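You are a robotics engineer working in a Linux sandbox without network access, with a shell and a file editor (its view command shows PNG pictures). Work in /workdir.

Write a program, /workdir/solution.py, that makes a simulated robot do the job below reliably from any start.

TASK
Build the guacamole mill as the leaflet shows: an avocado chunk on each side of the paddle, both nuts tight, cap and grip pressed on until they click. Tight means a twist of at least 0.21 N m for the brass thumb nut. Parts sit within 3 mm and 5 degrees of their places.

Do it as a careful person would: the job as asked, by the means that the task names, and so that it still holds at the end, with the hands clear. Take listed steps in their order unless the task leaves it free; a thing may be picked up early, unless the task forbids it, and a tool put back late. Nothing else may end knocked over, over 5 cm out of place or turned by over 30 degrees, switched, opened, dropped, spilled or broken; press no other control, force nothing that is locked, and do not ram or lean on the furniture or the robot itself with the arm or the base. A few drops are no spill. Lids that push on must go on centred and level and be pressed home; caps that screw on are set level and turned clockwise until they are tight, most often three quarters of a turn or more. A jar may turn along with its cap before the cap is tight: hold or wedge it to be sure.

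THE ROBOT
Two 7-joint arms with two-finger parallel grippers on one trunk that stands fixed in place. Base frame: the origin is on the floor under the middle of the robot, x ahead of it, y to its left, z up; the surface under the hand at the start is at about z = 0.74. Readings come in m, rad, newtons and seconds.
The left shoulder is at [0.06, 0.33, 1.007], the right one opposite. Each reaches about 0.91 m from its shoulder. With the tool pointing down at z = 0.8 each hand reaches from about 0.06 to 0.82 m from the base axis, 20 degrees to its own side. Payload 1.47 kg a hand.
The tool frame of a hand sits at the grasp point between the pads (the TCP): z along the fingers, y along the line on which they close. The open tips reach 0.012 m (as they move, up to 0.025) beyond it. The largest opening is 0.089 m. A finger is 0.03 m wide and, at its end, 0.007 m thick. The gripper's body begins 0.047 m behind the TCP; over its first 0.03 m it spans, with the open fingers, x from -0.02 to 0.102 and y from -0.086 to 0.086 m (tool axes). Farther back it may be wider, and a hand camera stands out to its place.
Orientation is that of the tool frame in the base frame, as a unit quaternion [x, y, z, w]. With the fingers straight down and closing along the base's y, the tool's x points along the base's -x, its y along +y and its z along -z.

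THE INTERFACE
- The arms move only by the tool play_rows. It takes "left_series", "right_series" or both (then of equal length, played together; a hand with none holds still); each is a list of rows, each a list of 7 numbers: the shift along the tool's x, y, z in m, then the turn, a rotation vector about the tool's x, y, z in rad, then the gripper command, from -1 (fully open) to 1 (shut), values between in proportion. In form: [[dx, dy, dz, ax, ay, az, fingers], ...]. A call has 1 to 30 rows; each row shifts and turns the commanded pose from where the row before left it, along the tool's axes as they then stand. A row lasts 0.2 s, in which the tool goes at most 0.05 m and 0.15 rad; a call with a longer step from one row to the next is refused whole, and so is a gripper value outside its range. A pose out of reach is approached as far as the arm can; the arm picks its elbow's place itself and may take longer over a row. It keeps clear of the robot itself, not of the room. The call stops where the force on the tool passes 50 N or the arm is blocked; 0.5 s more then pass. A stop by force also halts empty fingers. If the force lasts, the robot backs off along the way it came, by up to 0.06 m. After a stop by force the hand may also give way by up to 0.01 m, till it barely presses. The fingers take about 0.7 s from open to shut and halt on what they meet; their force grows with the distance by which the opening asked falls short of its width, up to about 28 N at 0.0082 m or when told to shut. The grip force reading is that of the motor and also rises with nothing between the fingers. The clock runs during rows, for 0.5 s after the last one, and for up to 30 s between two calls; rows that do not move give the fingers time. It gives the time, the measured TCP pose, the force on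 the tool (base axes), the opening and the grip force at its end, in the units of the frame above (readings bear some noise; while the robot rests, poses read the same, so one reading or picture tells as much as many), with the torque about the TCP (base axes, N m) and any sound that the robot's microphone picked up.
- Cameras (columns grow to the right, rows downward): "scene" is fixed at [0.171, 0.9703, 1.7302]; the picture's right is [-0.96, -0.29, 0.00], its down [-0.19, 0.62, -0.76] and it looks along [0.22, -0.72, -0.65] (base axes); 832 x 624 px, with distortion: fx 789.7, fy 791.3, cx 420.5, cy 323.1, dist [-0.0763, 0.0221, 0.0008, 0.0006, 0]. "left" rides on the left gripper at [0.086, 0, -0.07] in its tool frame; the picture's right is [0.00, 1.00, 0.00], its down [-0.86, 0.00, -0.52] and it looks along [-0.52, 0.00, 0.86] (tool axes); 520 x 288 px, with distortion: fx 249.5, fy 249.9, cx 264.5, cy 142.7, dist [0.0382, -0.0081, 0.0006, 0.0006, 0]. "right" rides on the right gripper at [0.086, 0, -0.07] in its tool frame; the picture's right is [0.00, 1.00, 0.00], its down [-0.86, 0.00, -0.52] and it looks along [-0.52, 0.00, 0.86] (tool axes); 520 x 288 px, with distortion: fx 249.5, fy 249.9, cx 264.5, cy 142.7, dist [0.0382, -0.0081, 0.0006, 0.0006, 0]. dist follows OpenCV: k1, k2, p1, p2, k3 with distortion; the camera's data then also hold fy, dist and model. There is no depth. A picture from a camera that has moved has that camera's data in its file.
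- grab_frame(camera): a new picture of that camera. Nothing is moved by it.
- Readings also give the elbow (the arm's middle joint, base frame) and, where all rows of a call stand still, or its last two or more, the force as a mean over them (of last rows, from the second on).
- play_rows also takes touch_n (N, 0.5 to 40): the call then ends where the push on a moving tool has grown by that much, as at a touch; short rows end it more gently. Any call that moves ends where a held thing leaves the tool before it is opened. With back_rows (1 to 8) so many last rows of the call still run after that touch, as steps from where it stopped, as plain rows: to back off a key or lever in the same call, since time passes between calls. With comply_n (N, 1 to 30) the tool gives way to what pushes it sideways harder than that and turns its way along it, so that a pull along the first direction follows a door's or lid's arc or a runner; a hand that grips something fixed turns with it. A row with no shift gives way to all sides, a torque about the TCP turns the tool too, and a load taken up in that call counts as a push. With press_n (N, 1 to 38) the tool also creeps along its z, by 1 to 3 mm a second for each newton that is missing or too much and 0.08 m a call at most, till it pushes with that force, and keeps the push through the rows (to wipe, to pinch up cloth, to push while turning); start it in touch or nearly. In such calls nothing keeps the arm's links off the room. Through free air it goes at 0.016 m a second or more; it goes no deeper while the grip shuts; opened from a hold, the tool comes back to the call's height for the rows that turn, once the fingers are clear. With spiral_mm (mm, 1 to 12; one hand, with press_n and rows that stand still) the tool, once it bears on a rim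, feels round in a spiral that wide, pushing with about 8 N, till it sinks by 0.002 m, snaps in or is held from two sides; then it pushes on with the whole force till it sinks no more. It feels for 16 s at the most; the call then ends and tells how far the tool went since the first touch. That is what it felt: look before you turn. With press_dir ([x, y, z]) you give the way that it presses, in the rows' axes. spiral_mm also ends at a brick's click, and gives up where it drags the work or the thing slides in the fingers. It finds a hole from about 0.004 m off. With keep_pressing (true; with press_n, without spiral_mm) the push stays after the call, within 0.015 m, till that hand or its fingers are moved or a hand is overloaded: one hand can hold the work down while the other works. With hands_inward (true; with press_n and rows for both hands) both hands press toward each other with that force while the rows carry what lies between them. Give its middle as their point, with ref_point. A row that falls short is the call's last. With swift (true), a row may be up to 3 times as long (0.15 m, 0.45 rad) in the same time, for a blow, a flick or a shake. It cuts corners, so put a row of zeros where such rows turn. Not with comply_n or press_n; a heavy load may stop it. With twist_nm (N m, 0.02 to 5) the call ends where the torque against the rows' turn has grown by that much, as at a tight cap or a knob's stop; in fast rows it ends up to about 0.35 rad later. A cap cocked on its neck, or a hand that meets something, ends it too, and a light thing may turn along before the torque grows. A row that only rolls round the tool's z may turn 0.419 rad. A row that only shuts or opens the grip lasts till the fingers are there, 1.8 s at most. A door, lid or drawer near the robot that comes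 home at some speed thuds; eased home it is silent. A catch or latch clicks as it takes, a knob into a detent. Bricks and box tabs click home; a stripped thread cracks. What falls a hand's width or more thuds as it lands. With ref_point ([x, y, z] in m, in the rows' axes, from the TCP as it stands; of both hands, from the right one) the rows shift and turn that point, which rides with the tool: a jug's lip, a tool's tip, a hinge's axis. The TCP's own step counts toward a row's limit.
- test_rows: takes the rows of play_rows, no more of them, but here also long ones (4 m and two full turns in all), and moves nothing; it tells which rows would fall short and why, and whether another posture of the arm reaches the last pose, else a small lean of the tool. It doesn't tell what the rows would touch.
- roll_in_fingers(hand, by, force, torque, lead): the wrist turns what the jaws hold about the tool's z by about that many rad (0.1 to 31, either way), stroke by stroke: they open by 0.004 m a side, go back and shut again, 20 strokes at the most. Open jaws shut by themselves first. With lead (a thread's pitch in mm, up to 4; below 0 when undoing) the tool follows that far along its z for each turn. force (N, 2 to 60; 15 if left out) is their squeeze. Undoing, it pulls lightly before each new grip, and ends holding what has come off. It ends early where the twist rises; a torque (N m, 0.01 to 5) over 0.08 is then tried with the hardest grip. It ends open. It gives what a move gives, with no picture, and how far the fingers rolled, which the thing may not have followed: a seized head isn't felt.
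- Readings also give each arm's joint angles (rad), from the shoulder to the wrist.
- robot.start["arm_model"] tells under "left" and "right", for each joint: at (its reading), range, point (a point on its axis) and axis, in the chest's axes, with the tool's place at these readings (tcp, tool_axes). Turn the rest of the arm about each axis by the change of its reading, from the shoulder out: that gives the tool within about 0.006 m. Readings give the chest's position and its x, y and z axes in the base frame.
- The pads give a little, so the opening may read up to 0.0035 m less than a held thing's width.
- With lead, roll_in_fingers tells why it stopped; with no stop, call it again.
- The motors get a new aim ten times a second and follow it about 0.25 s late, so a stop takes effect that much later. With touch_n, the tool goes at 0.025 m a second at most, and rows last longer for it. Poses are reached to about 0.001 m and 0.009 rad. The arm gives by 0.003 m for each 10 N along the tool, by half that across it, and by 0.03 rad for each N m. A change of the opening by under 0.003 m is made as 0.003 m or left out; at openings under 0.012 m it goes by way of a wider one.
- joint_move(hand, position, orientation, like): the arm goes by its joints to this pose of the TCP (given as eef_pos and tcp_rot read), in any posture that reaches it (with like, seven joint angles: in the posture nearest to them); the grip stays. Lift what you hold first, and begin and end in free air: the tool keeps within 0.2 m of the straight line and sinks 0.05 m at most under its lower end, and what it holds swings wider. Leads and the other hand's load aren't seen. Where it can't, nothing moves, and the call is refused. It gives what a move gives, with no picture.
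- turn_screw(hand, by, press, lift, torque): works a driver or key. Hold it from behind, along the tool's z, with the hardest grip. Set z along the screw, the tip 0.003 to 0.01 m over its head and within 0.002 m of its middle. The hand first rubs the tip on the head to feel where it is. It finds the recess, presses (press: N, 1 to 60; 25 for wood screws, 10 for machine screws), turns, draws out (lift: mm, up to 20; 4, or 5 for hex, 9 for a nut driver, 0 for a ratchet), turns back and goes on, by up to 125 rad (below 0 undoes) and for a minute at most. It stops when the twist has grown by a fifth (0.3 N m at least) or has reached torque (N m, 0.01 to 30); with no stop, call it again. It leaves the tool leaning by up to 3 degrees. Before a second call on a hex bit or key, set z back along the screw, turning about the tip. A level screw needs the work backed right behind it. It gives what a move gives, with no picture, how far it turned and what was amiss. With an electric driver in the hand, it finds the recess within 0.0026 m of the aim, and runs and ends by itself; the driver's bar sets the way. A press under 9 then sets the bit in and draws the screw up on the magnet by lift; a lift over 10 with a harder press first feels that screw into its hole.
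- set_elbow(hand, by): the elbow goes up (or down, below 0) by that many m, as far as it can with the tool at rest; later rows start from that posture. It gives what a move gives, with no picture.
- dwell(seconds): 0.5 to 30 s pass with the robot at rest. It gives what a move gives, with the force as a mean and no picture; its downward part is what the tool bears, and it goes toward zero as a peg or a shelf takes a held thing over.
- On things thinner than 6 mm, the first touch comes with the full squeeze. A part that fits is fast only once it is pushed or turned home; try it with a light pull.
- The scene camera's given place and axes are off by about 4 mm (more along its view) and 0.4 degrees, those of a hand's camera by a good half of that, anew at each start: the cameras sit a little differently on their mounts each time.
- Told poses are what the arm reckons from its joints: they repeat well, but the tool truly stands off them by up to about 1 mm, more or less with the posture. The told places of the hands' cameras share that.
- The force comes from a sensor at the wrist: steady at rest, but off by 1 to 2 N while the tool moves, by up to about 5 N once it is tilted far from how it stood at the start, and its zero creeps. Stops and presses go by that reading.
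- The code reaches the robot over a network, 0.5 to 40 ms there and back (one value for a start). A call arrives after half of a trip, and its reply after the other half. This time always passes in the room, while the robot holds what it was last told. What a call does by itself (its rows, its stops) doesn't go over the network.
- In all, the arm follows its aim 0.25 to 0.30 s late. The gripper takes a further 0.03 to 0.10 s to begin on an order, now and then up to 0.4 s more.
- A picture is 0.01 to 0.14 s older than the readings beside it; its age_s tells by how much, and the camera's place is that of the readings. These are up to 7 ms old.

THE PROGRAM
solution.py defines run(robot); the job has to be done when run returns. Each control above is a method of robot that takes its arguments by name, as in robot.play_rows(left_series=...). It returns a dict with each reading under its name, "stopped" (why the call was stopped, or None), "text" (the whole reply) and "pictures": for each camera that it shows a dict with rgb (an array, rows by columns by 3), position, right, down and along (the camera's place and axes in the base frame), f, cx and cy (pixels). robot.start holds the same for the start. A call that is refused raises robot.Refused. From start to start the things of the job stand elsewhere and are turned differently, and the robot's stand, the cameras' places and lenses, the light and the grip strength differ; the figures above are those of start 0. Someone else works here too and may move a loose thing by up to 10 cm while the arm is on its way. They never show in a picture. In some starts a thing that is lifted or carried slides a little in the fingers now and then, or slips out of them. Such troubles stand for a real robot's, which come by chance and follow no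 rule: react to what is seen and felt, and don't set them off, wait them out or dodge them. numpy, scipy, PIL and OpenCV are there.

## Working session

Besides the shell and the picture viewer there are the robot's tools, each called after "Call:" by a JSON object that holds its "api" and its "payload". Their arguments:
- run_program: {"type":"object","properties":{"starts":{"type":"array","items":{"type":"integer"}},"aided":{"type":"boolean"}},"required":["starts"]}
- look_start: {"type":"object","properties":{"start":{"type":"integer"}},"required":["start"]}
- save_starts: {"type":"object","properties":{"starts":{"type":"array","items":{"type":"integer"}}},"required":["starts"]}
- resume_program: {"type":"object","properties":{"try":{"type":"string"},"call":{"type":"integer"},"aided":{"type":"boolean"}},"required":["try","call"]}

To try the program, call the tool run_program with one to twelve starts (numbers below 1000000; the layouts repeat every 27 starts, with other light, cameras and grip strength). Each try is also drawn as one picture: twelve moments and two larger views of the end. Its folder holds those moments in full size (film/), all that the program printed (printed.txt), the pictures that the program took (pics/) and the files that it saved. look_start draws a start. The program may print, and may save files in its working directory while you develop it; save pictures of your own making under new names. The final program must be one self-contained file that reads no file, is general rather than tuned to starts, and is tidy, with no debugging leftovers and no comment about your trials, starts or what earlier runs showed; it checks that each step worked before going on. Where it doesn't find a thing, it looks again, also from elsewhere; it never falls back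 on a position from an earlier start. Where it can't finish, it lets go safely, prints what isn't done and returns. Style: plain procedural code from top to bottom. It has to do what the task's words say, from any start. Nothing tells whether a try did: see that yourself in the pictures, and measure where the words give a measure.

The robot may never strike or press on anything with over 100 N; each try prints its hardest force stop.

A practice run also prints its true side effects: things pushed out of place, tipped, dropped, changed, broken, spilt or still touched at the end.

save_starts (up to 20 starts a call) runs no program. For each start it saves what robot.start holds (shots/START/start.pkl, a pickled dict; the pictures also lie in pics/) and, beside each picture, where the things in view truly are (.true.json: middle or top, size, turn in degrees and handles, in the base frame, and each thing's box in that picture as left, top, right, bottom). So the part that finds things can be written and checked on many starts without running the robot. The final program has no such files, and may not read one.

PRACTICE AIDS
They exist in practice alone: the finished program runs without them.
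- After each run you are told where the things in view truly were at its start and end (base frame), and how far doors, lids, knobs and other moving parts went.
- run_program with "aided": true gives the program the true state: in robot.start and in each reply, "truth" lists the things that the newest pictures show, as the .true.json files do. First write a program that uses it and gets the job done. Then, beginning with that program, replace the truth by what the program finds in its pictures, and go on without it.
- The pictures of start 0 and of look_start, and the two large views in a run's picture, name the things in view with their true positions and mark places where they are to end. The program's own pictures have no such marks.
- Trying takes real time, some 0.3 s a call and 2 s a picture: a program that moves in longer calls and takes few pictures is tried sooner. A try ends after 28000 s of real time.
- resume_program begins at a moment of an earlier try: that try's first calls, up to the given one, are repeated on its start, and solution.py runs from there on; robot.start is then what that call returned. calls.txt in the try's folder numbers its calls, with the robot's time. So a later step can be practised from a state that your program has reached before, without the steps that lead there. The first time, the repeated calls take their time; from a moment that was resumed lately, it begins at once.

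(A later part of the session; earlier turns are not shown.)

```bash
cd /workdir/dev; sed -n 1,330p 70_steps.py
```

```text
# ---------------------------------------------------------------- taking a part

def sharpest_rest(kind, spot, views):
    """Of all the ways in which a small part may rest at a spot, the one whose outline follows the edges most closely."""
    poses = [resting(kind, spot, heading, lean, level) for lean, level in KINDS[kind]['rests']
             for heading in np.arange(12 if lean else 1) * np.pi / 6]
    poses = [settle(kind, pose, views, 4, (6, 3, 2))[0] for pose in poses if can_rest(kind, pose)]
    return max([settle(kind, pose, views, 2, (3, 2))[0] for pose in poses], key=lambda pose: sharpness(kind, pose, views))


def seen_at(kind, spot, views):
    """The loose part of a kind that some new pictures show at rest at a spot, or None."""
    notice(views, afresh=kind)
    log('close look', kind, [(round(p['score'], 2), middle_of(p), round(lean_of(p['pose']))) for p in loose(kind)])
    seen = [part for part in loose(kind) if part['score'] > SURE and np.linalg.norm(middle_of(part) - spot) < 0.025]
    part = max(seen, key=lambda part: part['score'], default=None)
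    if part and kind == 'cap':
        part['pose'] = sharpest_rest(kind, middle_of(part), views)
    return part


def rather_askew(kind, spot, views, part):
    """In place of the part seen at rest at a spot, if any: one that leans or lies on something, if that shows much better."""
    to_beat = sharpness(kind, part['pose'], views) + 0.15 if part else 0
    log('to beat', round(to_beat, 2))
    if to_beat < PLAIN:
        forget(part)
        found = [other for other in askew_sightings(kind, views, spot, 0.04) if sharpness(kind, other['pose'], views) > to_beat]
        part = max(found, key=lambda other: other['score'], default=part)
        log('askew', [(round(p['score'], 2), round(sharpness(kind, p['pose'], views), 2), middle_of(p), round(lean_of(p['pose']))) for p in found])
        take_in([part] if part else [])
    return part if any(part is other for other in loose(kind)) else None


def brightness(view, pose, points):
    return sample(view['image'].mean(2), project(view, apply(pose, points))[None])


def hole_is_misplaced(kind, pose, view):
    """Whether a picture shows the hole of a lying cap or grip at the other end than was thought."""
    facing = unit(view['eye'][:3, 3] - apply(pose, KINDS[kind]['middle'])) @ pose[:3, 2]
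    radius, contrast = {'cap': (0.0045, 0.55), 'grip': (0.0075, 0.78)}[kind]
    face = np.vstack([circle(share * radius, KINDS[kind]['height'] * (facing > 0)) for share in (0.2, 0.45, 0.75, 1)])
    dark, bright = np.percentile(brightness(view, pose, face), [10, 75])
    log('hole', kind, 'facing', round(facing, 2), round(dark / bright, 2), round(bright))
    return abs(facing) > 0.3 and (dark < contrast * bright) == (facing > 0)


def right_way_round(part, views):
    """The pose of a part that looks much the same another way round, by what tells the two apart from one end."""
    kind, pose = part['kind'], part['pose']
    view = max(views, key=lambda view: abs(view['eye'][:3, 2] @ pose[:3, 2])) if kind != 'nut' else views[-1]
    end_for_end = pose @ frame(Z * KINDS[kind]['height'], turn(X * np.pi))
    if kind == 'crank':
        pose = max(pose, pose @ frame(-Y * 0.062, turn(Z * np.pi)), key=lambda pose: brightness(view, pose, PIN_TOP).mean())
    elif kind == 'nut' and abs(pose[2, 2]) > 0.99:
        pose = max(pose, end_for_end, key=lambda pose: settle(kind, pose, [view], 4)[1])
    elif kind in ('cap', 'grip') and lean_of(pose) > 20 and hole_is_misplaced(kind, pose, view):
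        pose = end_for_end
    return pose if pose is part['pose'] else settle(kind, pose, views, 3, (5, 3, 2))[0]


def slanting_headings(part):
    """From where to look at a part at a slant: at a nut from its side, at a lying cap or grip from one end."""
    pose = part['pose']
    turns = np.arange(90, 450, 30) if part['kind'] == 'nut' else np.add.outer([0, -15, 15, -30, 30], [0, 180]).ravel()
    small = part['kind'] in ('nut', 'cap', 'grip') and lean_of(pose) > 4
    return np.arctan2(pose[1, 2], pose[0, 2]) + np.radians(turns) if small else None


def close_look(part):
    """Looks from close by at where a loose part was; returns it as it lies now, or None, and the pictures.

    A picture from above does not tell how a small or a doubtful part rests, so these get a slanting one too."""
    kind, spot = part['kind'], middle_of(part)
    size = np.ptp(KINDS[kind]['body'], axis=0).max()
    views = [view_of(spot, 0.18 + size / 2, AHEAD if size > 0.2 else None)]
    if part.get('askew'):
        forget(part)
    seen = seen_at(kind, spot, views)
    troubled = part.get('askew') or any(STATE['failed'][kind, hand] for hand in HANDS)
    if (troubled or seen['score'] < PLAIN or size < 0.04) if seen else is_missing(kind):
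        spot = middle_of(seen or part)
        views.append(view_of(spot, 0.165 + size / 2, slanting_headings(seen or part), vantages=SLANTING))
        seen = rather_askew(kind, spot, views, seen_at(kind, spot, views))
    if seen:
        seen['pose'] = right_way_round(seen, views)
        log('way round', kind, middle_of(seen), round(lean_of(seen['pose'])), seen['pose'][:3, 2], round(np.degrees(heading_of(seen['pose']))), seen.get('askew'))
    return seen, views


def find(kind, choice=0):
    """Finds a loose part of a kind, a fallen one first, if need be by a search; returns it and some pictures."""
    for shift in (None, (0, 0), (0.06, 0.07), (-0.04, -0.08)):
        if shift:
            search(kind, shift)
        for _ in range(3):
            known = [part for part in loose(kind) if part['score'] > SURE]
            known.sort(key=lambda part: -1 if part.get('askew') else lean_of(part['pose']))
            part, views = close_look(known[choice % len(known)]) if known else (None, [])
            if part:
                return part, views
    raise Setback(f'no {kind} is to be seen')


def hover_over(part, plan, views):
    """Brings the open hand over a part and looks whether it is still there; returns its pose for the grip."""
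    hand, grip, kind = plan['hand'], plan['grip'], part['kind']
    travel(hand, shifted(plan['stand'] @ grip['pose'], Z * HOVER))
    set_opening(hand, plan['opening'])
    if part['placed']:
        return plan['stand']
    view = look(hand)
    guesses = [part['pose']]
    if kind in BATTENS and not part.get('askew'):
        guesses = [shifted(part['pose'], Z * (level - part['pose'][2, 3])) for _, level in KINDS[kind]['rests']]
    pose = max((settle(kind, guess, [view, *views], 2, (6, 3, 2)) for guess in guesses), key=lambda fitted: fitted[1])[0]
    share = fit(kind, pose, [view], (1, 1, 1), (0.3, 0.3, 1), reaches=(4, 3))[1]
    log('hover', kind, round(share, 2), pose[:3, 3] - part['pose'][:3, 3], round(lean_of(pose)))
    if share < 0.3:
        raise Setback(f'the {kind} is no longer where it was')
    spin = swing(plan['stand'][:3, 2], pose[:3, 2] * np.sign(pose[:3, 2] @ plan['stand'][:3, 2]))
    stand = pose @ inverse(part['pose']) @ plan['stand']
    part['pose'] = pose
    return frame(stand[:3, 3], spin @ plan['stand'][:3, :3]) if KINDS[kind]['turns'] > 2 else stand


def held_pose():
    held = STATE['held']
    return shifted(tool_pose(held['hand']) @ held['pose'], Z * held['higher'])


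def tool_for(pose):
    """The tool's pose at which the held part has a pose."""
    return shifted(pose, -Z * STATE['held']['higher']) @ inverse(STATE['held']['pose'])


def check_hold(resting_still=False):
    """Finds in a picture how the held part sits in the fingers, where it may have slid or swung.

    While the part still rests on the bench, this also tells how much higher it is than camera and arm make it out."""
    held = STATE['held']
    view, kind = look(held['hand']), held['part']['kind']
    tool = view['tool']
    pads = apply(tool, Z * (tip_reach(held['width']) - 0.007))
    axes = np.c_[unit(np.cross(tool[:3, 1], Z)), tool[:3, 1], unit(np.cross(np.cross(tool[:3, 1], Z), tool[:3, 1]))]
    roll = 4 if kind in ('bowl', 'hopper') else 0.4
    before = tool @ held['pose']
    if resting_still:
        fits = [fit(kind, before, [view], (0.3, 0.3, 1.3), (roll, 0.5, 0.4), axes, pads, (5, 3, 2))]
    else:
        fits = [fit(kind, shifted(before, -Z * slid * MM), [view], (0.3, 0.2, 1.5 if slid else 0.6), (roll, 1, 0.4), axes, pads, (5, 3, 2))
                for slid in (0, 3, 6, 9)]
        fits.append(fit(kind, before, [view], (1, 0.3, 4), (roll, 5, 0.6), axes, pads, (16, 10, 6, 3, 2)))
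    scores = [sharpness(kind, pose, [view]) - 0.08 * (index > 0) for index, (pose, _) in enumerate(fits)]
    pose, share = fits[np.argmax(scores)]
    log('in hand', round(share, 2), (pose - before)[:3, 3] @ axes, np.degrees(turn_of(pose @ inverse(before)) @ axes).round(1), np.round(scores, 2))
    if kind == 'crank':
        pose = fit('keyhole', pose, [view], (1, 1, 0.01), (0.01, 0.01, 0.01), reaches=(4, 3, 2))[0]
    if resting_still:
        held['higher'] = (before - pose)[2, 3]
    held['pose'] = inverse(tool) @ pose
    return share


def seize(part, plan, views=()):
    """Goes down on a part and closes the fingers on it."""
    hand, grip, kind = plan['hand'], plan['grip'], part['kind']
    STATE['plan'] = plan
    stand = hover_over(part, plan, views)
    goal = stand @ grip['pose']
    go(hand, shifted(goal, Z * min(0.045, STATE['aim'][hand][2, 3] - goal[2, 3])), stride=0.01)
    stopped = move(hand, shifted(goal, Z * 0.02), stride=0.004, touch_n=4) or move(hand, goal, stride=0.003, touch_n=4)
    if stopped and tool_pose(hand)[2, 3] > goal[2, 3] + 2 * MM:
        raise Setback(f'the fingers met something on their way to the {kind}')
    set_opening(hand, grip['width'] - SOFT_SQUEEZE if kind == 'chunk' else 0)
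    width = float(reading(hand, 'width'))
    if abs(width - grip['width']) > 4.5 * MM or width < 0.7 * MM:
        set_opening(hand, plan['opening'])
        raise Setback(f'the fingers did not close on the {kind} as they should')
    miss = inverse(tool_pose(hand)) @ goal
    in_socket = kind == 'paddle' and lean_of(stand) < 10
    origin = {'pose': stand, 'short': 0, 'catches': {16 * MM: 0.8 * MM} if in_socket else {}, 'rise': HOVER,
              **({'place': part['place']} if part['placed'] else {})}
    STATE['held'] = {'hand': hand, 'part': part, 'width': grip['width'], 'from': origin, 'seat': origin, 'higher': 0.0,
                     'pose': frame(miss[:3, 3] * [1, 0, 1], turn(turn_of(miss) * Y)) @ inverse(grip['pose'])}
    part['placed'] = False


def take(part, plan, views=()):
    """Seizes a part and lifts it."""
    seize(part, plan, views)
    check_hold(resting_still=True)
    lift(plan['hand'], 0.012, stride=0.004)
    lift(plan['hand'], HOVER - 0.012)


def is_held():
    """Whether the fingers still bear on what they took; for the soft grip on a chunk, a picture may have to tell."""
    hand, kind = STATE['held']['hand'], STATE['held']['part']['kind']
    return reading(hand, 'width') > 0.5 * MM and (reading(hand, 'gripper_force') > 0.6 or kind == 'chunk' and check_hold() > 0.5)


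def check_still_held():
    held = STATE['held']
    if not is_held() or reading(held['hand'], 'width') < held['width'] - 6 * MM:
        raise Setback(f"the {held['part']['kind']} has slipped")


# ---------------------------------------------------------------- setting a part down

def carry_to(seats):
    """Carries the held part to over the handiest of some seats; returns the seat with the part's pose in it."""
    held = STATE['held']
    hand, kind = held['hand'], held['part']['kind']
    for _ in range(3):
        grip = {'pose': inverse(held['pose']), 'width': held['width']}
        _, seat, tool = best_seat(hand, kind, grip, seats, obstacles(held['part']))
        if seat is None:
            raise Setback(f'there is no room to set the {kind} down as it is held')
        goal = tool @ held['pose']
        travel(hand, shifted(tool, Z * seat['rise']))
        held['seat'] = {**seat, 'pose': goal}
        check_still_held()
        if check_hold() < 0.25:
            raise Setback(f'the {kind} does not sit in the fingers as it should')
        if np.linalg.norm(turn_of(grip['pose'] @ held['pose'])) < 0.06:
            return held['seat']
    raise Setback(f'the {kind} keeps shifting in the fingers')


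def height_over(seat):
    return held_pose()[2, 3] - seat['pose'][2, 3]


def sink(seat, end, touch):
    """Lowers the held part straight to a height over its seat, slowly where it may catch; returns whether it met something."""
    hand, height, rows = STATE['held']['hand'], height_over(seat), []
    down, goal = -STATE['aim'][hand][2, :3], shifted(STATE['aim'][hand], Z * (end - height))
    while height > end + 1e-4:
        near = any(-4 * MM < height - catch < 6 * MM for catch in [*seat['catches'], 0])
        step = min(1.3 * MM if near else 4 * MM, height - end)
        rows.append([*(down * step).tolist(), 0, 0, 0, STATE['fingers'][hand]])
        height -= step
    stopped = play(hand, rows, touch_n=touch)
    note_aim(hand, goal, stopped)
    return bool(stopped)


def push_on_part():
    """The force on the held part, beyond what the tool bore with it in free air."""
    return reading(STATE['held']['hand'], 'ft_force') - STATE['held']['weight']


def peck_in(seat, play_room, lever):
    """Taps the held part down at the likeliest spots not yet tried, till it goes in; its seat then lies there.

    With a lever, the distance from the part's middle at which it has to fit, its turn is searched too."""
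    hand, start, pose = STATE['held']['hand'], STATE['aim'][STATE['held']['hand']], held_pose()
    axes = np.c_[np.cross(unit(start[:3, 1] * [1, 1, 0]), Z), unit(start[:3, 1] * [1, 1, 0]), Z]
    across_hole, turned = np.linspace(-4.5, 4.5, 31) * MM, np.linspace(-1.6, 1.6, 9) * MM if lever else [0]
    spots = np.stack(np.meshgrid(across_hole, across_hole, turned), -1).reshape(-1, 3)
    odds = np.exp(-np.linalg.norm(spots / MM / [1.1, 0.75, 0.45], axis=1))
    for _ in range(PECKS):
        spot = spots[odds.argmax()]
        above = nudged(start, pose[:3, 3], axes, [*spot[:2], 2 * MM, 0, 0, spot[2] / (lever or 1)])
        raised = shifted(STATE['aim'][hand], Z * (above[2, 3] - STATE['aim'][hand][2, 3]))
        go(hand, raised, above, above, shifted(above, -Z * 5.5 * MM), stride=0.003)
        check_still_held()
        moved = held_pose()[:3, 3] - pose[:3, 3]
        reached = np.r_[moved @ axes[:, :2], turn_of(held_pose() @ inverse(pose))[2] * lever]
        log('peck', spot * 1000, reached * 1000, round(moved[2] * 1000, 1), push_on_part())
        if push_on_part()[2] < 2.5 or moved[2] < -2.7 * MM:
            seat['pose'] = shifted(seat['pose'], (held_pose() - seat['pose'])[:3, 3] * [1, 1, 0])
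            return
        for centre, share in ((reached, 0.8), (spot, 0.3)):
            odds *= 1 - share * np.exp(-(np.linalg.norm(spots - centre, axis=1) / play_room) ** 4)
    raise Setback(f"the {STATE['held']['part']['kind']} does not find its way in")


def wiggle_down(depth):
    """Lowers the held part in small circles and rocks it a little, past a ledge or a tight spot."""
    hand, centre = STATE['held']['hand'], held_pose()[:3, 3]
    rounds = [(np.cos(row * np.pi / 4), np.sin(row * np.pi / 4), row / 16) for row in range(16)] + [(0, 0, 1)]
    move(hand, *[nudged(STATE['aim'][hand], centre, np.eye(3), [1.3 * MM * x, 1.3 * MM * y, -depth * share, 0.015 * x, 0.015 * y, 0])
                 for x, y, share in rounds], touch_n=12)


def slide_down(seat, end, enough):
    """Lowers the held part toward a height over its seat till it is low enough, and works it in where it catches.

    A part that stays stuck just short of that has slid in the fingers. Returns whether it has come to bear on something."""
    kind, lowest, stalls = STATE['held']['part']['kind'], np.inf, 0
    last_catch = min(seat['catches'], default=-np.inf)
    while stalls < (4 if seat['catches'] else 1):
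        on_rods = kind in ON_RODS and height_over(seat) < last_catch - 3 * MM
        touched = sink(seat, end, touch=2.5 if kind == 'chunk' else 9 if on_rods else 4)
        height = height_over(seat)
        log('height', round(height, 4), held_pose()[:2, 3] - seat['pose'][:2, 3], touched)
        check_still_held()
        if height < enough or stalls and height < min(enough + 6 * MM, last_catch - 5 * MM):
            return touched or push_on_part()[2] > 2.5
        stalls, lowest = (stalls + 1) * (height > lowest - 1.5 * MM), min(lowest, height)
        catch = min(seat['catches'], key=lambda catch: abs(height - catch), default=np.inf)
        if stalls and abs(height - catch) < 3.5 * MM:
            peck_in(seat, seat['catches'][catch], LEVERS.get(kind, 0) * (catch == last_catch))
        elif stalls and seat['catches']:
            wiggle_down(min(height - end, 0.006))
    raise Setback(f'the {kind} does not go into its place')


def line_up(seat, height):
    """Lowers the held part to a height over its seat in short steps, and takes up what the arm strays from its aim."""
    hand = STATE['held']['hand']
    for rest in (0.004, 0.002, 0):
        go(hand, shifted(seat['pose'], Z * (height + rest)) @ inverse(held_pose()) @ STATE['aim'][hand], stride=0.002)
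        log('line', held_pose()[:3, 3] - seat['pose'][:3, 3], np.degrees(turn_of(held_pose() @ inverse(seat['pose']))))


def is_on_rod():
    """Whether something holds the spacer in the fingers from the side."""
    hand, along = STATE['held']['hand'], placed('base')[0]['pose'][:3, 1]
    start = STATE['aim'][hand]
    for way in (2, -2, 3.5, -3.5):
        if np.linalg.norm(push_on_part()[:2]) > 1.3:
            break
        go(hand, shifted(start, along * way * MM), stride=0.002)
    held_aside = np.linalg.norm(push_on_part()[:2]) > 1.3
```

```bash
cd /workdir/dev; sed -n 331,600p 70_steps.py; cat 75_job.py
```

```text
    log('rod', push_on_part(), way)
    if STATE['aim'][hand] is not start:
        go(hand, start, stride=0.002)
    return held_aside


def lower_into(seat):
    """Lowers the held part into its seat. The bridge goes onto the paddle's shaft first, and with it to the rods."""
    held = STATE['held']
    hand, kind, top = held['hand'], held['part']['kind'], max([0.002, *seat['catches']])
    go(hand, *[tool_for(shifted(seat['pose'], Z * (top + height))) for height in (0.016, 0.01)], stride=0.004, touch_n=8)
    held['weight'] = reading(hand, 'ft_force')
    if 'place' not in seat:
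        slide_down(seat, 0 if seat['short'] else -2.5 * MM, 2.5 * MM)
        return
    line_up(seat, top + 3 * MM)
    if kind == 'bridge':
        to_rods = (placed('deck')[0]['pose'] - seat['pose'])[:3, 3] * [1, 1, 0]
        slide_down(seat, 0.043, 0.045)
        line_up(seat, 0.037)
        slide_down(seat, 0.0315, 0.033)
        go(hand, shifted(STATE['aim'][hand], to_rods), stride=0.001)
    end = 0 if seat['short'] else 2 * MM if kind == 'grip' else -6 * MM
    borne = slide_down(seat, end, LOW_ENOUGH.get(kind, 3.5) * MM)
    if end < 0 and not borne or 'spacer' in kind and not is_on_rod():
        raise Setback(f'the {kind} meets nothing where it should go')
    if kind == 'nut' and height_over(seat) < 3 * MM:
        raise Setback('the nut slides down the rod without taking its thread')


def let_go(seat):
    """Opens the fingers a little and draws the hand straight up."""
    held = STATE['held']
    hand, part, pose = held['hand'], held['part'], held_pose()
    felt = is_held() and not seat['short'] and part['kind'] not in ('nut', 'cap', 'grip')
    set_opening(hand, release_opening(held['width']))
    sag = turn(X * CRANK_SAG * (part['kind'] == 'crank' and 'place' in seat))
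    part['pose'] = frame([*pose[:2, 3], seat['pose'][2, 3] - seat['short']], seat['pose'][:3, :3] @ sag)
    part.update(placed='place' in seat, place=seat.get('place'), score=1.0, hand=hand, felt=felt, home=False)
    STATE.update(held=None, plan=None)
    lift(hand, 0.02, stride=0.005)
    lift(hand, max(seat['rise'] - 0.02, 0.001), stride=0.02)


def set_aside(part):
    """Moves a loose part to a free spot where it is easy to take."""
    found, views = close_look(part)
    plan = found and plan_aside(found)
    if not plan:
        raise Setback(f"there is no way to move the {part['kind']} aside")
    log('aside', part['kind'], plan['hand'], round(plan['cost'], 2), plan['opening'])
    take(found, plan, views)
    seat = carry_to(plan['seats'])
    lower_into(seat)
    let_go(seat)


def draw_out():
    """Raises the held part out of the seat for which it was meant, with a wiggle where it binds."""
    hand, seat = STATE['held']['hand'], STATE['held']['seat']
    for _ in range(5):
        rest = seat['rise'] - height_over(seat)
        if rest < 2 * MM or not move(hand, shifted(STATE['aim'][hand], Z * rest), stride=0.004, touch_n=6):
            return
        wiggle_down(-0.006)


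def put_back():
    """Returns the held part to where it was taken."""
    held = STATE['held']
    hand, seat = held['hand'], held['from']
    draw_out()
    check_hold()
    travel(hand, tool_for(shifted(seat['pose'], Z * HOVER)))
    go(hand, tool_for(shifted(seat['pose'], Z * 0.025)), stride=0.008)
    held['weight'] = reading(hand, 'ft_force')
    attempt(slide_down, seat, -MM, 3.5 * MM)
    let_go(seat)


# ---------------------------------------------------------------- making parts fast

def clicked():
    return 'snap' in STATE['heard'] or 'click' in STATE['heard']


def roll(hand, turns, pitch):
    """Turns the nut between the fingers; returns whether the twist has risen to that of a tight nut."""
    reply = command('roll_in_fingers', hand=hand, by=float(turns * 2 * np.pi), force=20, torque=TIGHT, lead=pitch / MM)
    STATE['aim'][hand], stopped = tool_pose(hand), reply['stopped'] or ''
    if 'nothing' in stopped:
        raise Setback('the nut is not between the fingers')
    return 'twist' in stopped


def screw_down(seat):
    """Turns the held nut down its thread till it is tight; one that binds early is backed off and started anew."""
    hand, backed_off = STATE['held']['hand'], False
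    for _ in range(8):
        turns = height_over(seat) / THREAD
        tight = roll(hand, np.clip(turns + 0.3, 1.5, 4.9), THREAD if turns > 0.5 else 0.01 * THREAD)
        log('screwed', round(height_over(seat), 4))
        peek(hand)
        if tight and (height_over(seat) < 2.5 * MM or backed_off):
            return
        if tight:
            backed_off = True
            roll(hand, -1, -THREAD)
    raise Setback('the nut does not get tight')


def press_home():
    """Presses the held cap down till it clicks."""
    hand = STATE['held']['hand']
    for force in (13, 20, 30):
        if not clicked():
            stand_still(hand, 3, press_n=force, press_dir=(-tool_pose(hand)[2, :3]).tolist())
    if not clicked():
        raise Setback('the cap does not click')


def straighten(seat):
    """Turns the held crank to and fro through its play, which brings it and the paddle in line with the bridge."""
    hand, pose = STATE['held']['hand'], held_pose()
    heading = wrap(heading_of(placed('bridge')[0]['pose']), np.pi)
    off = heading - heading_of(pose)
    go(hand, *[nudged(STATE['aim'][hand], pose[:3, 3], np.eye(3), [0, 0, 0, 0, 0, off + side * np.copysign(CRANK_PLAY, off)])
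               for side in (1, -1, 0)], stride=0.001)
    seat['pose'][:3, :3] = placed('paddle')[0]['pose'][:3, :3] = turn(Z * heading)


def fasten(seat):
    """Screws down the held nut, straightens the held crank or presses on the held cap."""
    part = STATE['held']['part']
    if part['kind'] == 'nut':
        screw_down(seat)
    elif part['kind'] == 'crank':
        straighten(seat)
    elif part['kind'] == 'cap':
        press_home()
    part['fast'] = part['kind'] == 'nut' or clicked()


def plan_squeeze():
    """The hand and the level tool pose with one finger under the crank's end and the other over the grip."""
    place, points = places('grip')[0], obstacles(*placed('crank'), *placed('grip'))
    ways = [turn(Z * np.radians(heading)) @ place[:3, 0] for heading in (0, -10, 10, -20, 20, -30, 30, -40, 40)]
    goals = [frame(apply(place, [0, aside, 0.014]) - way * (tip_reach(SQUEEZE_OPENING) - 0.007), np.c_[np.cross(up, way), up, way])
             for way in ways for aside in (0.005, 0.008) for up in (Z, -Z)]
    gaps = np.array([min(gap_to(points, goal @ frame(-Z * back), hand_boxes(SQUEEZE_OPENING)) for back in (0, 0.01, 0.02))
                     for goal in goals])
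    plans = []
    for rank, hand in enumerate(HANDS):
        costs = judge(hand, [goal @ frame(-Z * 0.05) for goal in goals], [SQUEEZE_OPENING], obstacles(), 0.04)
        costs[(gaps < MM) | ~postures(hand, goals)[1]] = np.inf
        costs += np.arange(len(goals)) / 30 + rank
        plans.append((costs.min(), hand, goals[costs.argmin()]))
    cost, hand, goal = min(plans, key=lambda plan: plan[0])
    if not np.isfinite(cost):
        raise Setback('no hand gets round the end of the crank')
    return hand, goal


def squeeze_grip(part):
    """Presses the grip onto its pin between two fingers, since the crank would give way to a push from above."""
    hand, goal = plan_squeeze()
    travel(hand, goal @ frame(-Z * 0.05))
    set_opening(hand, SQUEEZE_OPENING)
    go(hand, goal @ frame(-Z * 0.027), stride=0.008)
    go(hand, shifted(STATE['aim'][hand], Z * (goal[2, 3] - tool_pose(hand)[2, 3])))
    STATE['heard'] = ''
    if not move(hand, STATE['aim'][hand] @ frame(Z * 0.027), stride=0.003, touch_n=2.5):
        peek(hand)
        set_opening(hand, 0)
        stand_still(hand, 3)
        peek(hand)
        set_opening(hand, SQUEEZE_OPENING)
    go(hand, STATE['aim'][hand] @ frame(-Z * 0.05), stride=0.005)
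    part['fast'], placed('crank')[0]['home'] = clicked(), False
    if not part['fast']:
        raise Setback('the grip does not click')


# ---------------------------------------------------------------- looking at the mill

def uncovered(part, view):
    """A picture with the outlines of the parts that sit over a placed part."""
    later = [*PLACES][['base', *PLACES].index(part['kind']):]
    above = [other for kind in later if kind not in ('paddle', 'sieve') for other in placed(kind)]
    return {**view, 'hidden': [outline(view, corners(body_of(other)))[3] for other in above]}


def carry_along(part, pose):
    """Gives a placed part a new pose. The plates go with the rods, so all that is built moves with them;
    cap and grip move with the crank."""
    change = pose @ inverse(part['pose'])
    along = ['base', *PLACES] if part['kind'] in ('base', 'deck', 'bridge') else ['cap', 'grip'] * (part['kind'] == 'crank')
    for other in STATE['parts']:
        if other is part or other['placed'] and other['kind'] in along:
            other['pose'] = change @ other['pose']


def measure(part, view):
    """Finds where a placed part sits; returns the share of its outline that shows."""
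    spin = 4 if KINDS[part['kind']]['turns'] < 3 else 0.01
    if part['kind'] == 'paddle' and placed('bridge'):
        pose, share = fit('shaft', part['pose'], [view], (2, 2, 0.01), (0.01, 0.01, 0.01), reaches=(5, 3, 2))
    else:
        doubt = [uncovered(part, view)], (3, 3, 0.2), (0.02, 0.02, spin)
        pose, share = fit(part['kind'], part['pose'], *doubt, reaches=(8, 5, 3, 2))
        if share < 0.4 and part['kind'] in ('paddle', 'crank'):
            guesses = [nudged(part['pose'], part['pose'][:3, 3], np.eye(3), np.r_[np.zeros(5), np.radians(angle)])
                       for angle in range(-176, 180, 8)]
            turned = max((fit(part['kind'], guess, *doubt) for guess in guesses), key=lambda fitted: fitted[1])
            pose, share = turned if turned[1] > share + 0.2 else (pose, share)
    log('measure', part['kind'], round(share, 2), pose[:3, 3], pose[:3, 3] - part['pose'][:3, 3], round(np.degrees(heading_of(pose)), 1))
    if share > SEEN:
        carry_along(part, pose)
        part['seen by'] = view['hand']
    return share


def find_mill_again(plate, view):
    """Searches a picture for the mill's big plate round where it was. A part that was let go last may have stayed behind."""
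    fresh = [(part, part['pose']) for part in placed('bowl') + placed('chunk') if not part['home']]
    shifts, doubt, found = np.linspace(-0.105, 0.105, 7), ((20, 20, 0.2), (0.02, 0.02, 8)), [(plate['pose'], 0.45)]
    guesses = [nudged(plate['pose'], plate['pose'][:3, 3], np.eye(3), [x, y, 0, 0, 0, spin])
               for x in shifts for y in shifts for spin in np.radians(np.linspace(-48, 48, 9))]
    rough = [fit(plate['kind'], guess, [view], *doubt, reaches=(16, 6)) for guess in guesses]
    for guess, _ in sorted(rough, key=lambda fitted: -fitted[1])[:30]:
        carry_along(plate, guess)
        found.append(fit(plate['kind'], guess, [uncovered(plate, view)], *doubt))
    carry_along(plate, max(found, key=lambda fitted: fitted[1])[0])
    log('mill again', round(max(f[1] for f in found), 2), plate['pose'][:3, 3] - found[0][0][:3, 3], round(np.degrees(heading_of(plate['pose'])), 1))
    for part, before in fresh:
        part['pose'] = max(part['pose'], before, key=lambda pose: fit(part['kind'], pose, [view], (3, 3, 1), (1, 1, 3))[1])


def inspect(hand, kinds, heading=0):
    """Looks at the mill from above; measures its plates, the paddle or the crank, and the placed parts of some kinds."""
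    plate = (placed('deck') or placed('base'))[0]
    for count in range(3):
        view = view_of(apply((placed('bridge') or [plate])[0]['pose'], Z * 0.02), 0.22, heading + AHEAD, hand)
        plate['score'] = measure(plate, view)
        if plate['score'] > 0.55:
            break
        if count == 2:
            raise Setback('the mill is not to be seen where it was')
        find_mill_again(plate, view_of(apply(plate['pose'], Z * 0.02), 0.36, count * np.pi / 2 + AHEAD, hand))
    kinds = {*kinds, 'bridge', 'crank' if placed('crank') else 'paddle'} - {plate['kind']}
    for kind in sorted(kinds, key=['base', 'bridge', *PLACES].index):
        for part in placed(kind):
            part['score'] = measure(part, view)


# ---------------------------------------------------------------- the steps

def put_in(kind, choice):
    """Brings a loose part of a kind to its place, or first makes that possible."""
    part, views = find(kind, choice)
    plan = plan_pick(part, GRIPS[kind], free_seats(kind))
    if plan is None:
        return set_aside(in_the_way(part) or part)
    log('plan', plan['hand'], round(plan['cost'], 2), plan['opening'], 'tool lean %.0f' % (180 - lean_of(plan['stand'] @ plan['grip']['pose'])))
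    guide = PLACES[kind][0]
    if placed(guide)[0].get('seen by') != plan['hand']:
        inspect(plan['hand'], [guide])
    take(part, plan, views)
    install(carry_to(free_seats(kind)))


def install(seat):
    STATE['heard'] = ''
    lower_into(seat)
    fasten(seat)
    let_go(seat)


def put_right(part):
    """Takes hold of a part in the mill again: a nut, the crank or the cap to work it there, another to set it down better."""
    kind = part['kind']
    seats = [seat for seat in free_seats(kind, part) if seat['place'] == part['place']]
    plan = plan_pick(part, GRIPS[kind], seats)
    part['mended'] = part.get('mended', 0) + 1
    if plan is None:
        raise Setback(f'there is no way to take hold of the {kind} again')
    if kind in ('nut', 'crank', 'cap'):
        seize(part, plan)
        STATE['heard'], STATE['held']['seat'] = '', seats[0]
        fasten(seats[0])
        let_go(seats[0])
    else:
        take(part, plan)
        install(carry_to(seats))


def is_astray(part):
    """Whether a part that nothing guides into its place sits too far off it."""
    place = places(part['kind'])[part['place']]
    turned = abs(wrap(heading_of(part['pose']) - heading_of(place), np.pi)) * (KINDS[part['kind']]['turns'] < 3)
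    off = np.linalg.norm(part['pose'][:2, 3] - place[:2, 3])
    log('off', part['kind'], round(off, 4), round(np.degrees(turned), 1))
    most_off, most_turned = {'bowl': (2.8, 9), 'paddle': (9, 3), 'chunk': (4, 8), 'crank': (9, 2.5)}.get(part['kind'], (15, 90))
    return off > most_off * MM or turned > np.radians(most_turned)


def lies_elsewhere(part):
    """Looks over the bench for a part that does not show in its place."""
    kind, count = part['kind'], len(loose(part['kind']))
    forget(part)
    search(kind)
    if sum(other['score'] > SURE for other in loose(kind)) > count:
        return True
    STATE['parts'] = [other for other in STATE['parts'] if other['placed'] or other['score'] > SURE] + [part]
    return False


def review(part):
    """Looks at a part that was let go in the mill, and does what it still needs."""
    kind = part['kind']
    inspect(part['hand'], [kind])
    if part['score'] < SEEN and not (part['felt'] or part.get('fast')):
        inspect(part['hand'], [kind], heading=np.pi / 2)
        if part['score'] < SEEN and lies_elsewhere(part):
            return
    if kind == 'grip' and not part.get('fast'):
        squeeze_grip(part)
    elif kind in ('nut', 'cap') and not part.get('fast') or is_astray(part) and part.get('mended', 0) < 2:
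        put_right(part)
    else:
        part['home'] = True


def advance(kind, choice):
    """Does the next thing that the step for a kind of part needs."""
    waiting = [part for part in placed(kind) if not part['home']]
    if waiting:
        review(waiting[0])
    elif kind == 'deck' and under_deck():
        set_aside(under_deck()[0])
    else:
        put_in(kind, choice)


def recover():
    """After a setback: returns what a hand still holds, gives up what it has lost, and doubts the mill's place."""
    held, plan = STATE['held'], STATE['plan']
    if plan:
        plan['grip']['cost'] += 1
        STATE['failed'][plan['kind'], plan['hand']] += 1
    for part in STATE['parts']:
        part.pop('seen by', None)
    if held and is_held():
        put_back()
    elif held:
        seat = held['seat']
        off = held_pose()[:3, 3] - seat['pose'][:3, 3]
        if 'place' in seat and np.linalg.norm(off[:2]) < 5 * MM and off[2] < max([0.012, *seat['catches']]):
            let_go(seat)
        else:
            STATE.update(held=None, plan=None)
            forget(held['part'])
            search(held['part']['kind'])
    STATE.update(held=None, plan=None)


def undone():
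    """The kinds of parts that are not yet all home, in the leaflet's order."""
    if 'pop' in STATE['heard']:
        STATE['heard'] = ''
        for part in placed('cap'):
            part.update(fast=False, home=False)
    return [kind for kind in PLACES if sum(part['home'] for part in placed(kind)) < KINDS[kind]['count']]


def attempt(action, *arguments):
    """Does something; returns whether it went without a setback."""
    try:
        action(*arguments)
        return True
    except (Setback, ValueError, cv2.error) as setback:
        print(f'Setback: {setback}.')
        log('SETBACK', setback, '' if isinstance(setback, Setback) else _tb.format_exc())
        peek('right')
        peek('left')
        return False


def run(robot):
    get_ready(robot)
    tries, setbacks = collections.Counter(), collections.Counter()
    ready = attempt(take_stock)
    while ready and undone():
        kind = undone()[0]
        tries[kind] += 1
        STATE['least gap'] = (1.5 if tries[kind] < 8 else 0.6) * MM
        if tries[kind] > 20 or setbacks[kind] > 6:
            break
        log(checkpoint(kind))
        if STATE['held'] or not attempt(advance, kind, setbacks[kind]):
            setbacks[kind] += 1
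            attempt(recover)
    if STATE['held']:
        attempt(recover)
    for hand in HANDS if ready else ():
        attempt(travel, hand, PARKED[hand])
    print(f"Not done: {', '.join(undone())}." if undone() else 'The mill is built.')
```

```bash
cd /workdir/dev; cat dry.py dbg.py build.sh lg.sh sub.py x_drop.py; cat /tmp/c1.py
```

```text
# kinematic dry run of the whole job with perfect sight:  dry.py layout[:seed[:shove]] ...
exec(open('/workdir/dev/tool.py').read())
import time,copy,traceback
COSTS=[(g,g['cost']) for G in (GRIPS,ROUGH_GRIPS) for L in G.values() for g in L]
OUT=[]; RNG=np.random.default_rng(0); OPT={}
def scene(s):
    P=[]; T=alltruth(s)
    STATE['bench']=[true_pose(t)[1] for t in T if t['name']=='mill base'][0]; STATE['bench'][2,3]=BOARD_TOP
    if STATE['bench'][0,0]<0: STATE['bench']=STATE['bench']@frame(axes=turn(Z*np.pi))
    for t in T:
        k,p=true_pose(t)
        if k=='leaflet' or any(q['kind']==k and np.linalg.norm(middle_of(q)[:2]-t['centre'][:2])<0.008 for q in P): continue
        if k=='base': p=STATE['bench'].copy()
        elif 80<t['tilt']<100: p=resting(k,np.array(t['centre']),np.radians(t['yaw']+180*RNG.integers(2)),90,float(ground(np.array(t['centre']))))
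        elif t['tilt']>1:
            C=[resting(k,np.array(t['centre']),h,t['tilt'],TABLE_TOP) for h in np.arange(24)*np.pi/12]
            p=min(C,key=lambda c:-off_board(apply(c,KINDS[k]['middle']+Z*0.05)))
        else: p[2,3]=min([0.752,0.761,0.74],key=lambda z:abs(z-p[2,3]))
        if k!='base' and OPT['seed']: p=shifted(p,[*RNG.normal(0,0.0005,2),0])
        P.append({'kind':k,'pose':p,'placed':k=='base','score':1})
    STATE['parts']=P
    for p in P:
        length, spots = BATTENS.get(p['kind'], (0, ()))
        STATE['battens'] += [apply(shifted(p['pose'], Z * (BOARD_TOP - p['pose'][2, 3])), slab(length, 12, 0, 9, y=y, spacing=3)) for y in spots]
    P.append({'kind':'leaflet','pose':STATE['bench']@frame([0.17,0.02,-0.012]),'placed':True,'score':1})
    for k in PLACES:
        while sum(p['kind']==k for p in P)<KINDS[k]['count']:
            OUT.append('(no %s)'%k); q={'kind':k,'pose':resting(k,apply(STATE['bench'],[-0.15,-0.25,0]),0,0,BOARD_TOP),'placed':False,'score':1}; P.append(q); shove(q,0.05,0.3)
def shove(part,lo=0.05,hi=0.1):
    group=[p for p in STATE['parts'] if p['placed'] and p['kind']!='leaflet'] if part['placed'] else [part]
    tree=cKDTree(np.vstack([apply(STATE['bench'],FIXTURES),*STATE['battens']*(part['kind'] not in BATTENS),*[body_of(p) for p in STATE['parts'] if not any(p is g for g in group)]]))
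    for _ in range(200):
        a=RNG.uniform(0,7); c=middle_of(part); new=nudged(part['pose'],c,np.eye(3),[*(RNG.uniform(lo,hi)*np.array([np.cos(a),np.sin(a)])),0,0,0,RNG.uniform(-.4,.4)])
        ch=new@inverse(part['pose']); pts=np.vstack([apply(ch,body_of(g)) for g in group])
        if tree.query(pts)[0].min()>0.008 and off_board(apply(new,KINDS[part['kind']]['middle']))<-0.03:
            for g in group: g['pose']=ch@g['pose']
            if part['kind'] in BATTENS and not part['placed']: part['pose'][2,3]=BOARD_TOP+0.009
            OUT.append('[shove %s %s]'%(part['kind'],(1000*(new-inverse(ch)@new)[:2,3]).astype(int))); return
class Dry(Fake):
    def __init__(s,n):
        Fake.__init__(s,n); s.q={h:np.array(s.start[h+'_joint angles']) for h in HANDS}; s.w={h:0.089 for h in HANDS}
        s.pose={h:frame(s.start[h+'_eef_pos'],Rotation.from_quat(s.start[h+'_tcp_rot']).as_matrix()) for h in HANDS}
    def to(s,h,pose,near):
        q,_=postures(h,[pose],np.array(near)); miss=np.linalg.norm(arm_frames(h,q)[0][0,:3,3]-pose[:3,3])
        if miss>0.003: OUT.append('(miss %.3f)'%miss)
        s.q[h],s.pose[h]=q[0],pose
        return {'stopped':None,h+'_eef_pos':pose[:3,3],h+'_tcp_rot':Rotation.from_matrix(pose[:3,:3]).as_quat(),h+'_joint angles':q[0],h+'_width':s.w[h],h+'_gripper_force':20}
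    def play_rows(s,left_series=None,right_series=None,**o):
        h='left' if left_series else 'right'; pose=s.pose[h]
        for r in left_series or right_series: pose=pose@frame(r[:3],turn(r[3:6]))
        s.w[h]=max((1-r[6])/2*0.089,STATE['plan']['grip']['width'] if STATE['plan'] and STATE['plan']['hand']==h else 0)
        return s.to(h,pose,s.q[h])
    def joint_move(s,hand,position,orientation,like): return s.to(hand,frame(position,Rotation.from_quat(orientation).as_matrix()),like)
def calibrate(*a): return CAMERA_MOUNT
def look(hand): return {'hand':hand,'tool':tool_pose(hand)}
def notice(*a,**k): pass
def sharpest_rest(kind,spot,views): return min(loose(kind),key=lambda p:np.linalg.norm(middle_of(p)-spot))['pose']
def right_way_round(part,views): return part['pose']
def fit(kind,pose,*a,**k): return pose,1.0
def settle(kind,pose,*a,**k): return pose,1-min(abs(p['pose'][2,3]-pose[2,3]) for p in loose(kind))
def check_hold(**k): return 1.0
def measure(part,view): part['seen by']=view['hand']; return 1.0
def lower_into(seat): go(STATE['held']['hand'],tool_for(seat['pose'])); OUT[-1]+='@%d'%(seat['short']*1000) if seat['short'] else ''
def slide_down(seat,*a): go(STATE['held']['hand'],tool_for(seat['pose']))
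def fasten(seat): STATE['held']['part']['fast']=STATE['held']['part']['kind'] in ('nut','cap')
def clicked(): return True
def seen_at(kind,spot,views): return min(loose(kind),key=lambda p:np.linalg.norm(middle_of(p)-spot))
def take_stock():
    scene(OPT['s'])
    swing_to('left', PARKED['left'], postures('left', [PARKED['left']])[0][0]); g=overhead([0.5,-0.08,1.22],np.pi/2); swing_to('right',g,postures('right',[g])[0][0]); survey()
_take=take
def take(part,plan,views=()):
    OUT.append('%s%s:%s%.1f'%('' if 'place' in plan['seats'][0] else '>',part['kind'][:3],plan['hand'][0],plan['cost'])); _take(part,plan,views)
def checkpoint(kind):
    OPT['n']+=1
    d={k:v for k,v in STATE.items() if k!='robot'}; d['readings']={k:v for k,v in STATE['readings'].items() if k not in ('pictures','truth','text')}; d['start']={}
    if OPT['n'] in OPT['shoves']:
        L=[p for p in loose(kind) if p['kind']!='paddle' and not is_tipped(p['pose']) and off_board(middle_of(p))<0]; shove(L[0] if L and RNG.random()<0.6 else placed('base')[0])
    OPT['ck']=pickle.dumps(d)
def print(*a,**k):
    t=' '.join(map(str,a))
    if t.startswith('Setback'):
        tb=[f.name for f in traceback.extract_tb(sys.exc_info()[2])][1:]; os.makedirs(f"/workdir/runs/dry{OPT['seed']}_start{OPT['s']}",exist_ok=True)
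        open(f"/workdir/runs/dry{OPT['seed']}_start{OPT['s']}/ck{OPT['n']:03d}.pkl",'wb').write(OPT.get('ck',b'')); t='\n   !!%d %s %s\n  '%(OPT['n'],t[9:],'/'.join(tb))
        OPT['sb']+=1
        if OPT['sb']>3: OUT.append(t); raise KeyboardInterrupt
    OUT.append(t)
def dry(s,seed=0,shoves=0):
    global RNG
    RNG=np.random.default_rng(s+100*seed); OUT.clear(); STATE.clear(); STATE['wood']={}; OPT.update(s=s,seed=seed,n=0,sb=0,shoves=set(RNG.integers(1,30,shoves)))
    for g,c in COSTS: g['cost']=c
    t0=time.time()
    try: run(Dry(s))
    except KeyboardInterrupt: OUT.append('GIVEN UP')
    except Exception: OUT.append(traceback.format_exc())
    sys.stdout.write('%d:%d %.0fs %s\n'%(s,seed,time.time()-t0,' '.join(OUT))); sys.stdout.flush()
if __name__=='__main__':
    for a in sys.argv[1:]: dry(*map(int,a.split(':')))


import pickle as _pk, time as _tm, base64 as _b64, zlib as _zl, traceback as _tb
np.set_printoptions(precision=4, suppress=True, linewidth=200, legacy='1.25') if np.__version__ >= '2' else np.set_printoptions(precision=4, suppress=True, linewidth=200)
_command = command
_LOG = {'n': 0}
class _Enough(Exception): pass
_run = run
def run(robot):
    try: _run(robot)
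    except _Enough: print('dev time limit', undone())
def log(*a):
    with open('log.txt', 'a') as f: print('%6.1f' % STATE['readings']['time'], *a, file=f)
def checkpoint(name):
    if 'tag' not in _LOG:
        for p in STATE['parts']: log(p['kind'], '%.2f' % p['score'], middle_of(p), '%.0f' % lean_of(p['pose']))
    _LOG['tag'] = name
    if STATE['readings']['time'] - _LOG.setdefault('t0', STATE['readings']['time']) > 2000: raise _Enough()
    d = {k: v for k, v in STATE.items() if k not in ('robot', 'readings')}
    d['readings'] = {k: v for k, v in STATE['readings'].items() if k not in ('pictures', 'truth', 'text')}
    d['start'] = {k: STATE['robot'].start[k] for k in ('arm_model', 'chest position')}
    _pk.dump(d, open('ck%03d.pkl' % _LOG['n'], 'wb')); return '===== %s checkpoint %d real %d' % (name, _LOG['n'], _tm.time() % 100000)
def peek(hand):
    look(hand)
_get_ready, _take_stock = get_ready, take_stock
def get_ready(robot):
    _LOG['resumed'] = RESUME and robot.start['time'] > 1
    restore(robot, *RESUME) if _LOG['resumed'] else _get_ready(robot)
def take_stock():
    if not _LOG['resumed']: _take_stock()
def restore(robot, blob, n):
    d = _pk.loads(_zl.decompress(_b64.b64decode(blob)))
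    robot.start.update(d.pop('start')); STATE.update({'heard': '', 'wood': {}, 'least gap': 0.0015, 'plan': None, 'failed': collections.Counter(), **d}, robot=robot); _LOG['n'] = n
def command(name, **k):
    h = k.get('hand') or k.get('camera') or ('left' if 'left_series' in k else 'right')
    _LOG['n'] += 1
    try:
        r = _command(name, **k)
    except Setback as e:
        log('#%d' % _LOG['n'], name, 'REFUSED', e); raise
    if name == 'grab_frame':
        _pk.dump({'pic': r['pictures'][h], 'hand': h, 'width': STATE['readings'].get(h + '_width'), 'mount': STATE['mount'].get(h), 'truth': r.get('truth'), 'tag': _LOG.get('tag'), 'parts': STATE.get('parts'), 'held': STATE.get('held'), 'bench': STATE.get('bench'), 'battens': STATE.get('battens'), 'wood': dict(STATE['wood'])}, open('v%03d.pkl' % _LOG['n'], 'wb'))
        log('#%d' % _LOG['n'], 'look', h)
    elif name != 'dwell':
        o = {a: b for a, b in k.items() if not a.endswith('series') and a not in ('press_dir', 'hand', 'position', 'orientation', 'like')}
        extra = {a: b for a, b in r.items() if not a.startswith(('left_', 'right_', 'chest', 'left j', 'right j')) and a not in ('time', 'text', 'stopped', 'pictures', 'truth')}
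        log('#%d' % _LOG['n'], name[:4], h[0], o or '', np.array(r[h + '_eef_pos']), 'F', r[h + '_ft_force'], 'T', r[h + '_ft_torque'], 'w', r[h + '_width'], r[h + '_gripper_force'], (r['stopped'] or '').replace('the force on the tool changed by as much as was asked', 'TOUCH').split('; the commanded')[0][:200], extra or '')
    return r
#!/bin/bash
# usage: [CK=runs/x/ckNNN.pkl] build.sh [extra files...]   (no extras = final build)
cd /workdir; cat dev/[1-7][0-9]_*.py "$@" > solution.py
if [ $# -gt 0 ]; then python3 - <<P >> solution.py
import base64,zlib
ck="$CK"
print('\nRESUME =', (base64.b64encode(zlib.compress(open(ck,'rb').read())).decode(), int(ck[-7:-4])) if ck else None)
P
else python3 - <<'P'
import re
s=''.join(l for l in open('solution.py') if not re.match(r'\s*(log|peek)\(',l))
open('solution.py','w').write(re.sub(r'\n{4,}','\n\n\n',s))
P
fi
python3 -m py_compile solution.py && wc -l solution.py; python3 -m pyflakes solution.py 2>/dev/null
#!/bin/bash
# compact log: lg.sh run from-call to-call   (A=1: all moves too)
awk -v a=${2:-0} -v b=${3:-99999} '{if(match($0,/ #[0-9]+ /)) n=substr($0,RSTART+2,RLENGTH-3)+0} n>=a && n<=b' /workdir/runs/$1/log.txt | if [ -n "$A" ]; then cat; else grep -v '#[0-9]* join.*[0-9]  $' | grep -v '#.* play .  \[.*[0-9]  $' | grep -v '#[0-9]* look'; fi | sed 's/array(//g; s/np.float64//g; s/stopped in row/row/; s/ (right hand)//; s/ (left hand)//; s/{.stopped.*//; s/  */ /g; s/ real [0-9]*//' | cut -c1-${W:-170}
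def sub(f,a,b):
    s=open('/workdir/dev/'+f).read(); assert s.count(a)==1,(f,a,s.count(a)); open('/workdir/dev/'+f,'w').write(s.replace(a,b))

def drop_test(kind, rng):
    part, views = find(kind)
    plan = plan_pick(part, GRIPS[kind], spare_seats(part)) or plan_aside(part)
    if not plan:
        raise Setback('no plan for the test')
    take(part, plan, views)
    hand = plan['hand']
    start, mill = held_pose()[:3, 3], placed('base')[0]['pose'][:3, 3]
    share = rng.uniform(0.1, 1.0)
    for share in (share, share * 0.7, share * 0.4, 0.05):
        at = start + share * (mill - start)
        at[2] = 0.752 + (0.23 if share > 0.45 else rng.uniform(0.08, 0.23))
        goal = shifted(STATE['aim'][hand], at - start)
        if postures(hand, [goal])[1][0]:
            break
    travel(hand, goal)
    log('DROP', kind, held_pose()[:3, 3], round(share, 2))
    STATE['fingers'][hand] = float(1 - 2 * (plan['grip']['width'] + 0.02) / FULL_OPENING)
    move(hand, shifted(STATE['aim'][hand], unit((mill - start) * [1, 1, 0]) * 0.04), stride=0.012)
    STATE['held']['seat'] = {**STATE['held']['seat'], 'pose': frame()}
    stand_still(hand, 5)
    before = loose(kind)
    STATE.update(held=None, plan=None); forget(part); search(kind)
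    new = [p for p in loose(kind) if p['score'] > SURE and all(np.linalg.norm(middle_of(p) - middle_of(q)) > 0.01 for q in before)]
    log(checkpoint('fallen ' + kind))
    if not new:
        raise Setback('FALLEN NOT FOUND')
    set_aside(new[0])
    log('RECOVERED', kind)


def run(robot):
    get_ready(robot)
    rng = np.random.default_rng(int(robot.start['pictures']['left']['f'] * 1000))
    try:
        take_stock()
        for kind in ('cap', 'grip'):
            attempt(find, kind)
        log(checkpoint('surveyed'))
        kinds = ['paddle', 'chunk', 'short spacer', 'nut', 'cap', 'grip', 'crank', 'bridge']
        if rng.random() < 0.45 or any(middle_of(p)[0] > STATE['bench'][0, 3] + 0.1 for p in loose('long spacer')):
            fails = 0
            while undone()[0] != 'paddle' and fails < 4:
                log(checkpoint(undone()[0]))
                if STATE['held'] or not attempt(advance, undone()[0], 0):
                    fails += 1
                    attempt(recover)
        else:
            kinds += ['long spacer', 'bowl', 'hopper', 'sieve', 'deck', 'paddle', 'chunk']
        kinds = [p['kind'] for p in loose() if p.get('askew')] + list(rng.permutation(kinds))
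        for kind in kinds:
            if STATE['readings']['time'] > 900:
                break
            log(checkpoint('test ' + kind))
            if not is_missing(kind) and not attempt(drop_test, str(kind), rng):
                attempt(recover)
                STATE['failed'].clear()
    except _Enough:
        pass
exec(open('/workdir/dev/z.py').read())
def ck(run,n):
    d=pickle.load(open(f'/workdir/runs/{run}/ck{n:03d}.pkl','rb'))
    get_ready(Fake(int(run.split('start')[1])%27)); STATE['robot'].start.update(d.pop('start')); STATE.update(d)
    for p in STATE['parts']: print('%-13s'%p['kind'],p['placed'],middle_of(p),'lean %.0f hd %.0f'%(lean_of(p['pose']),np.degrees(heading_of(p['pose']))),round(p['score'],2))
```

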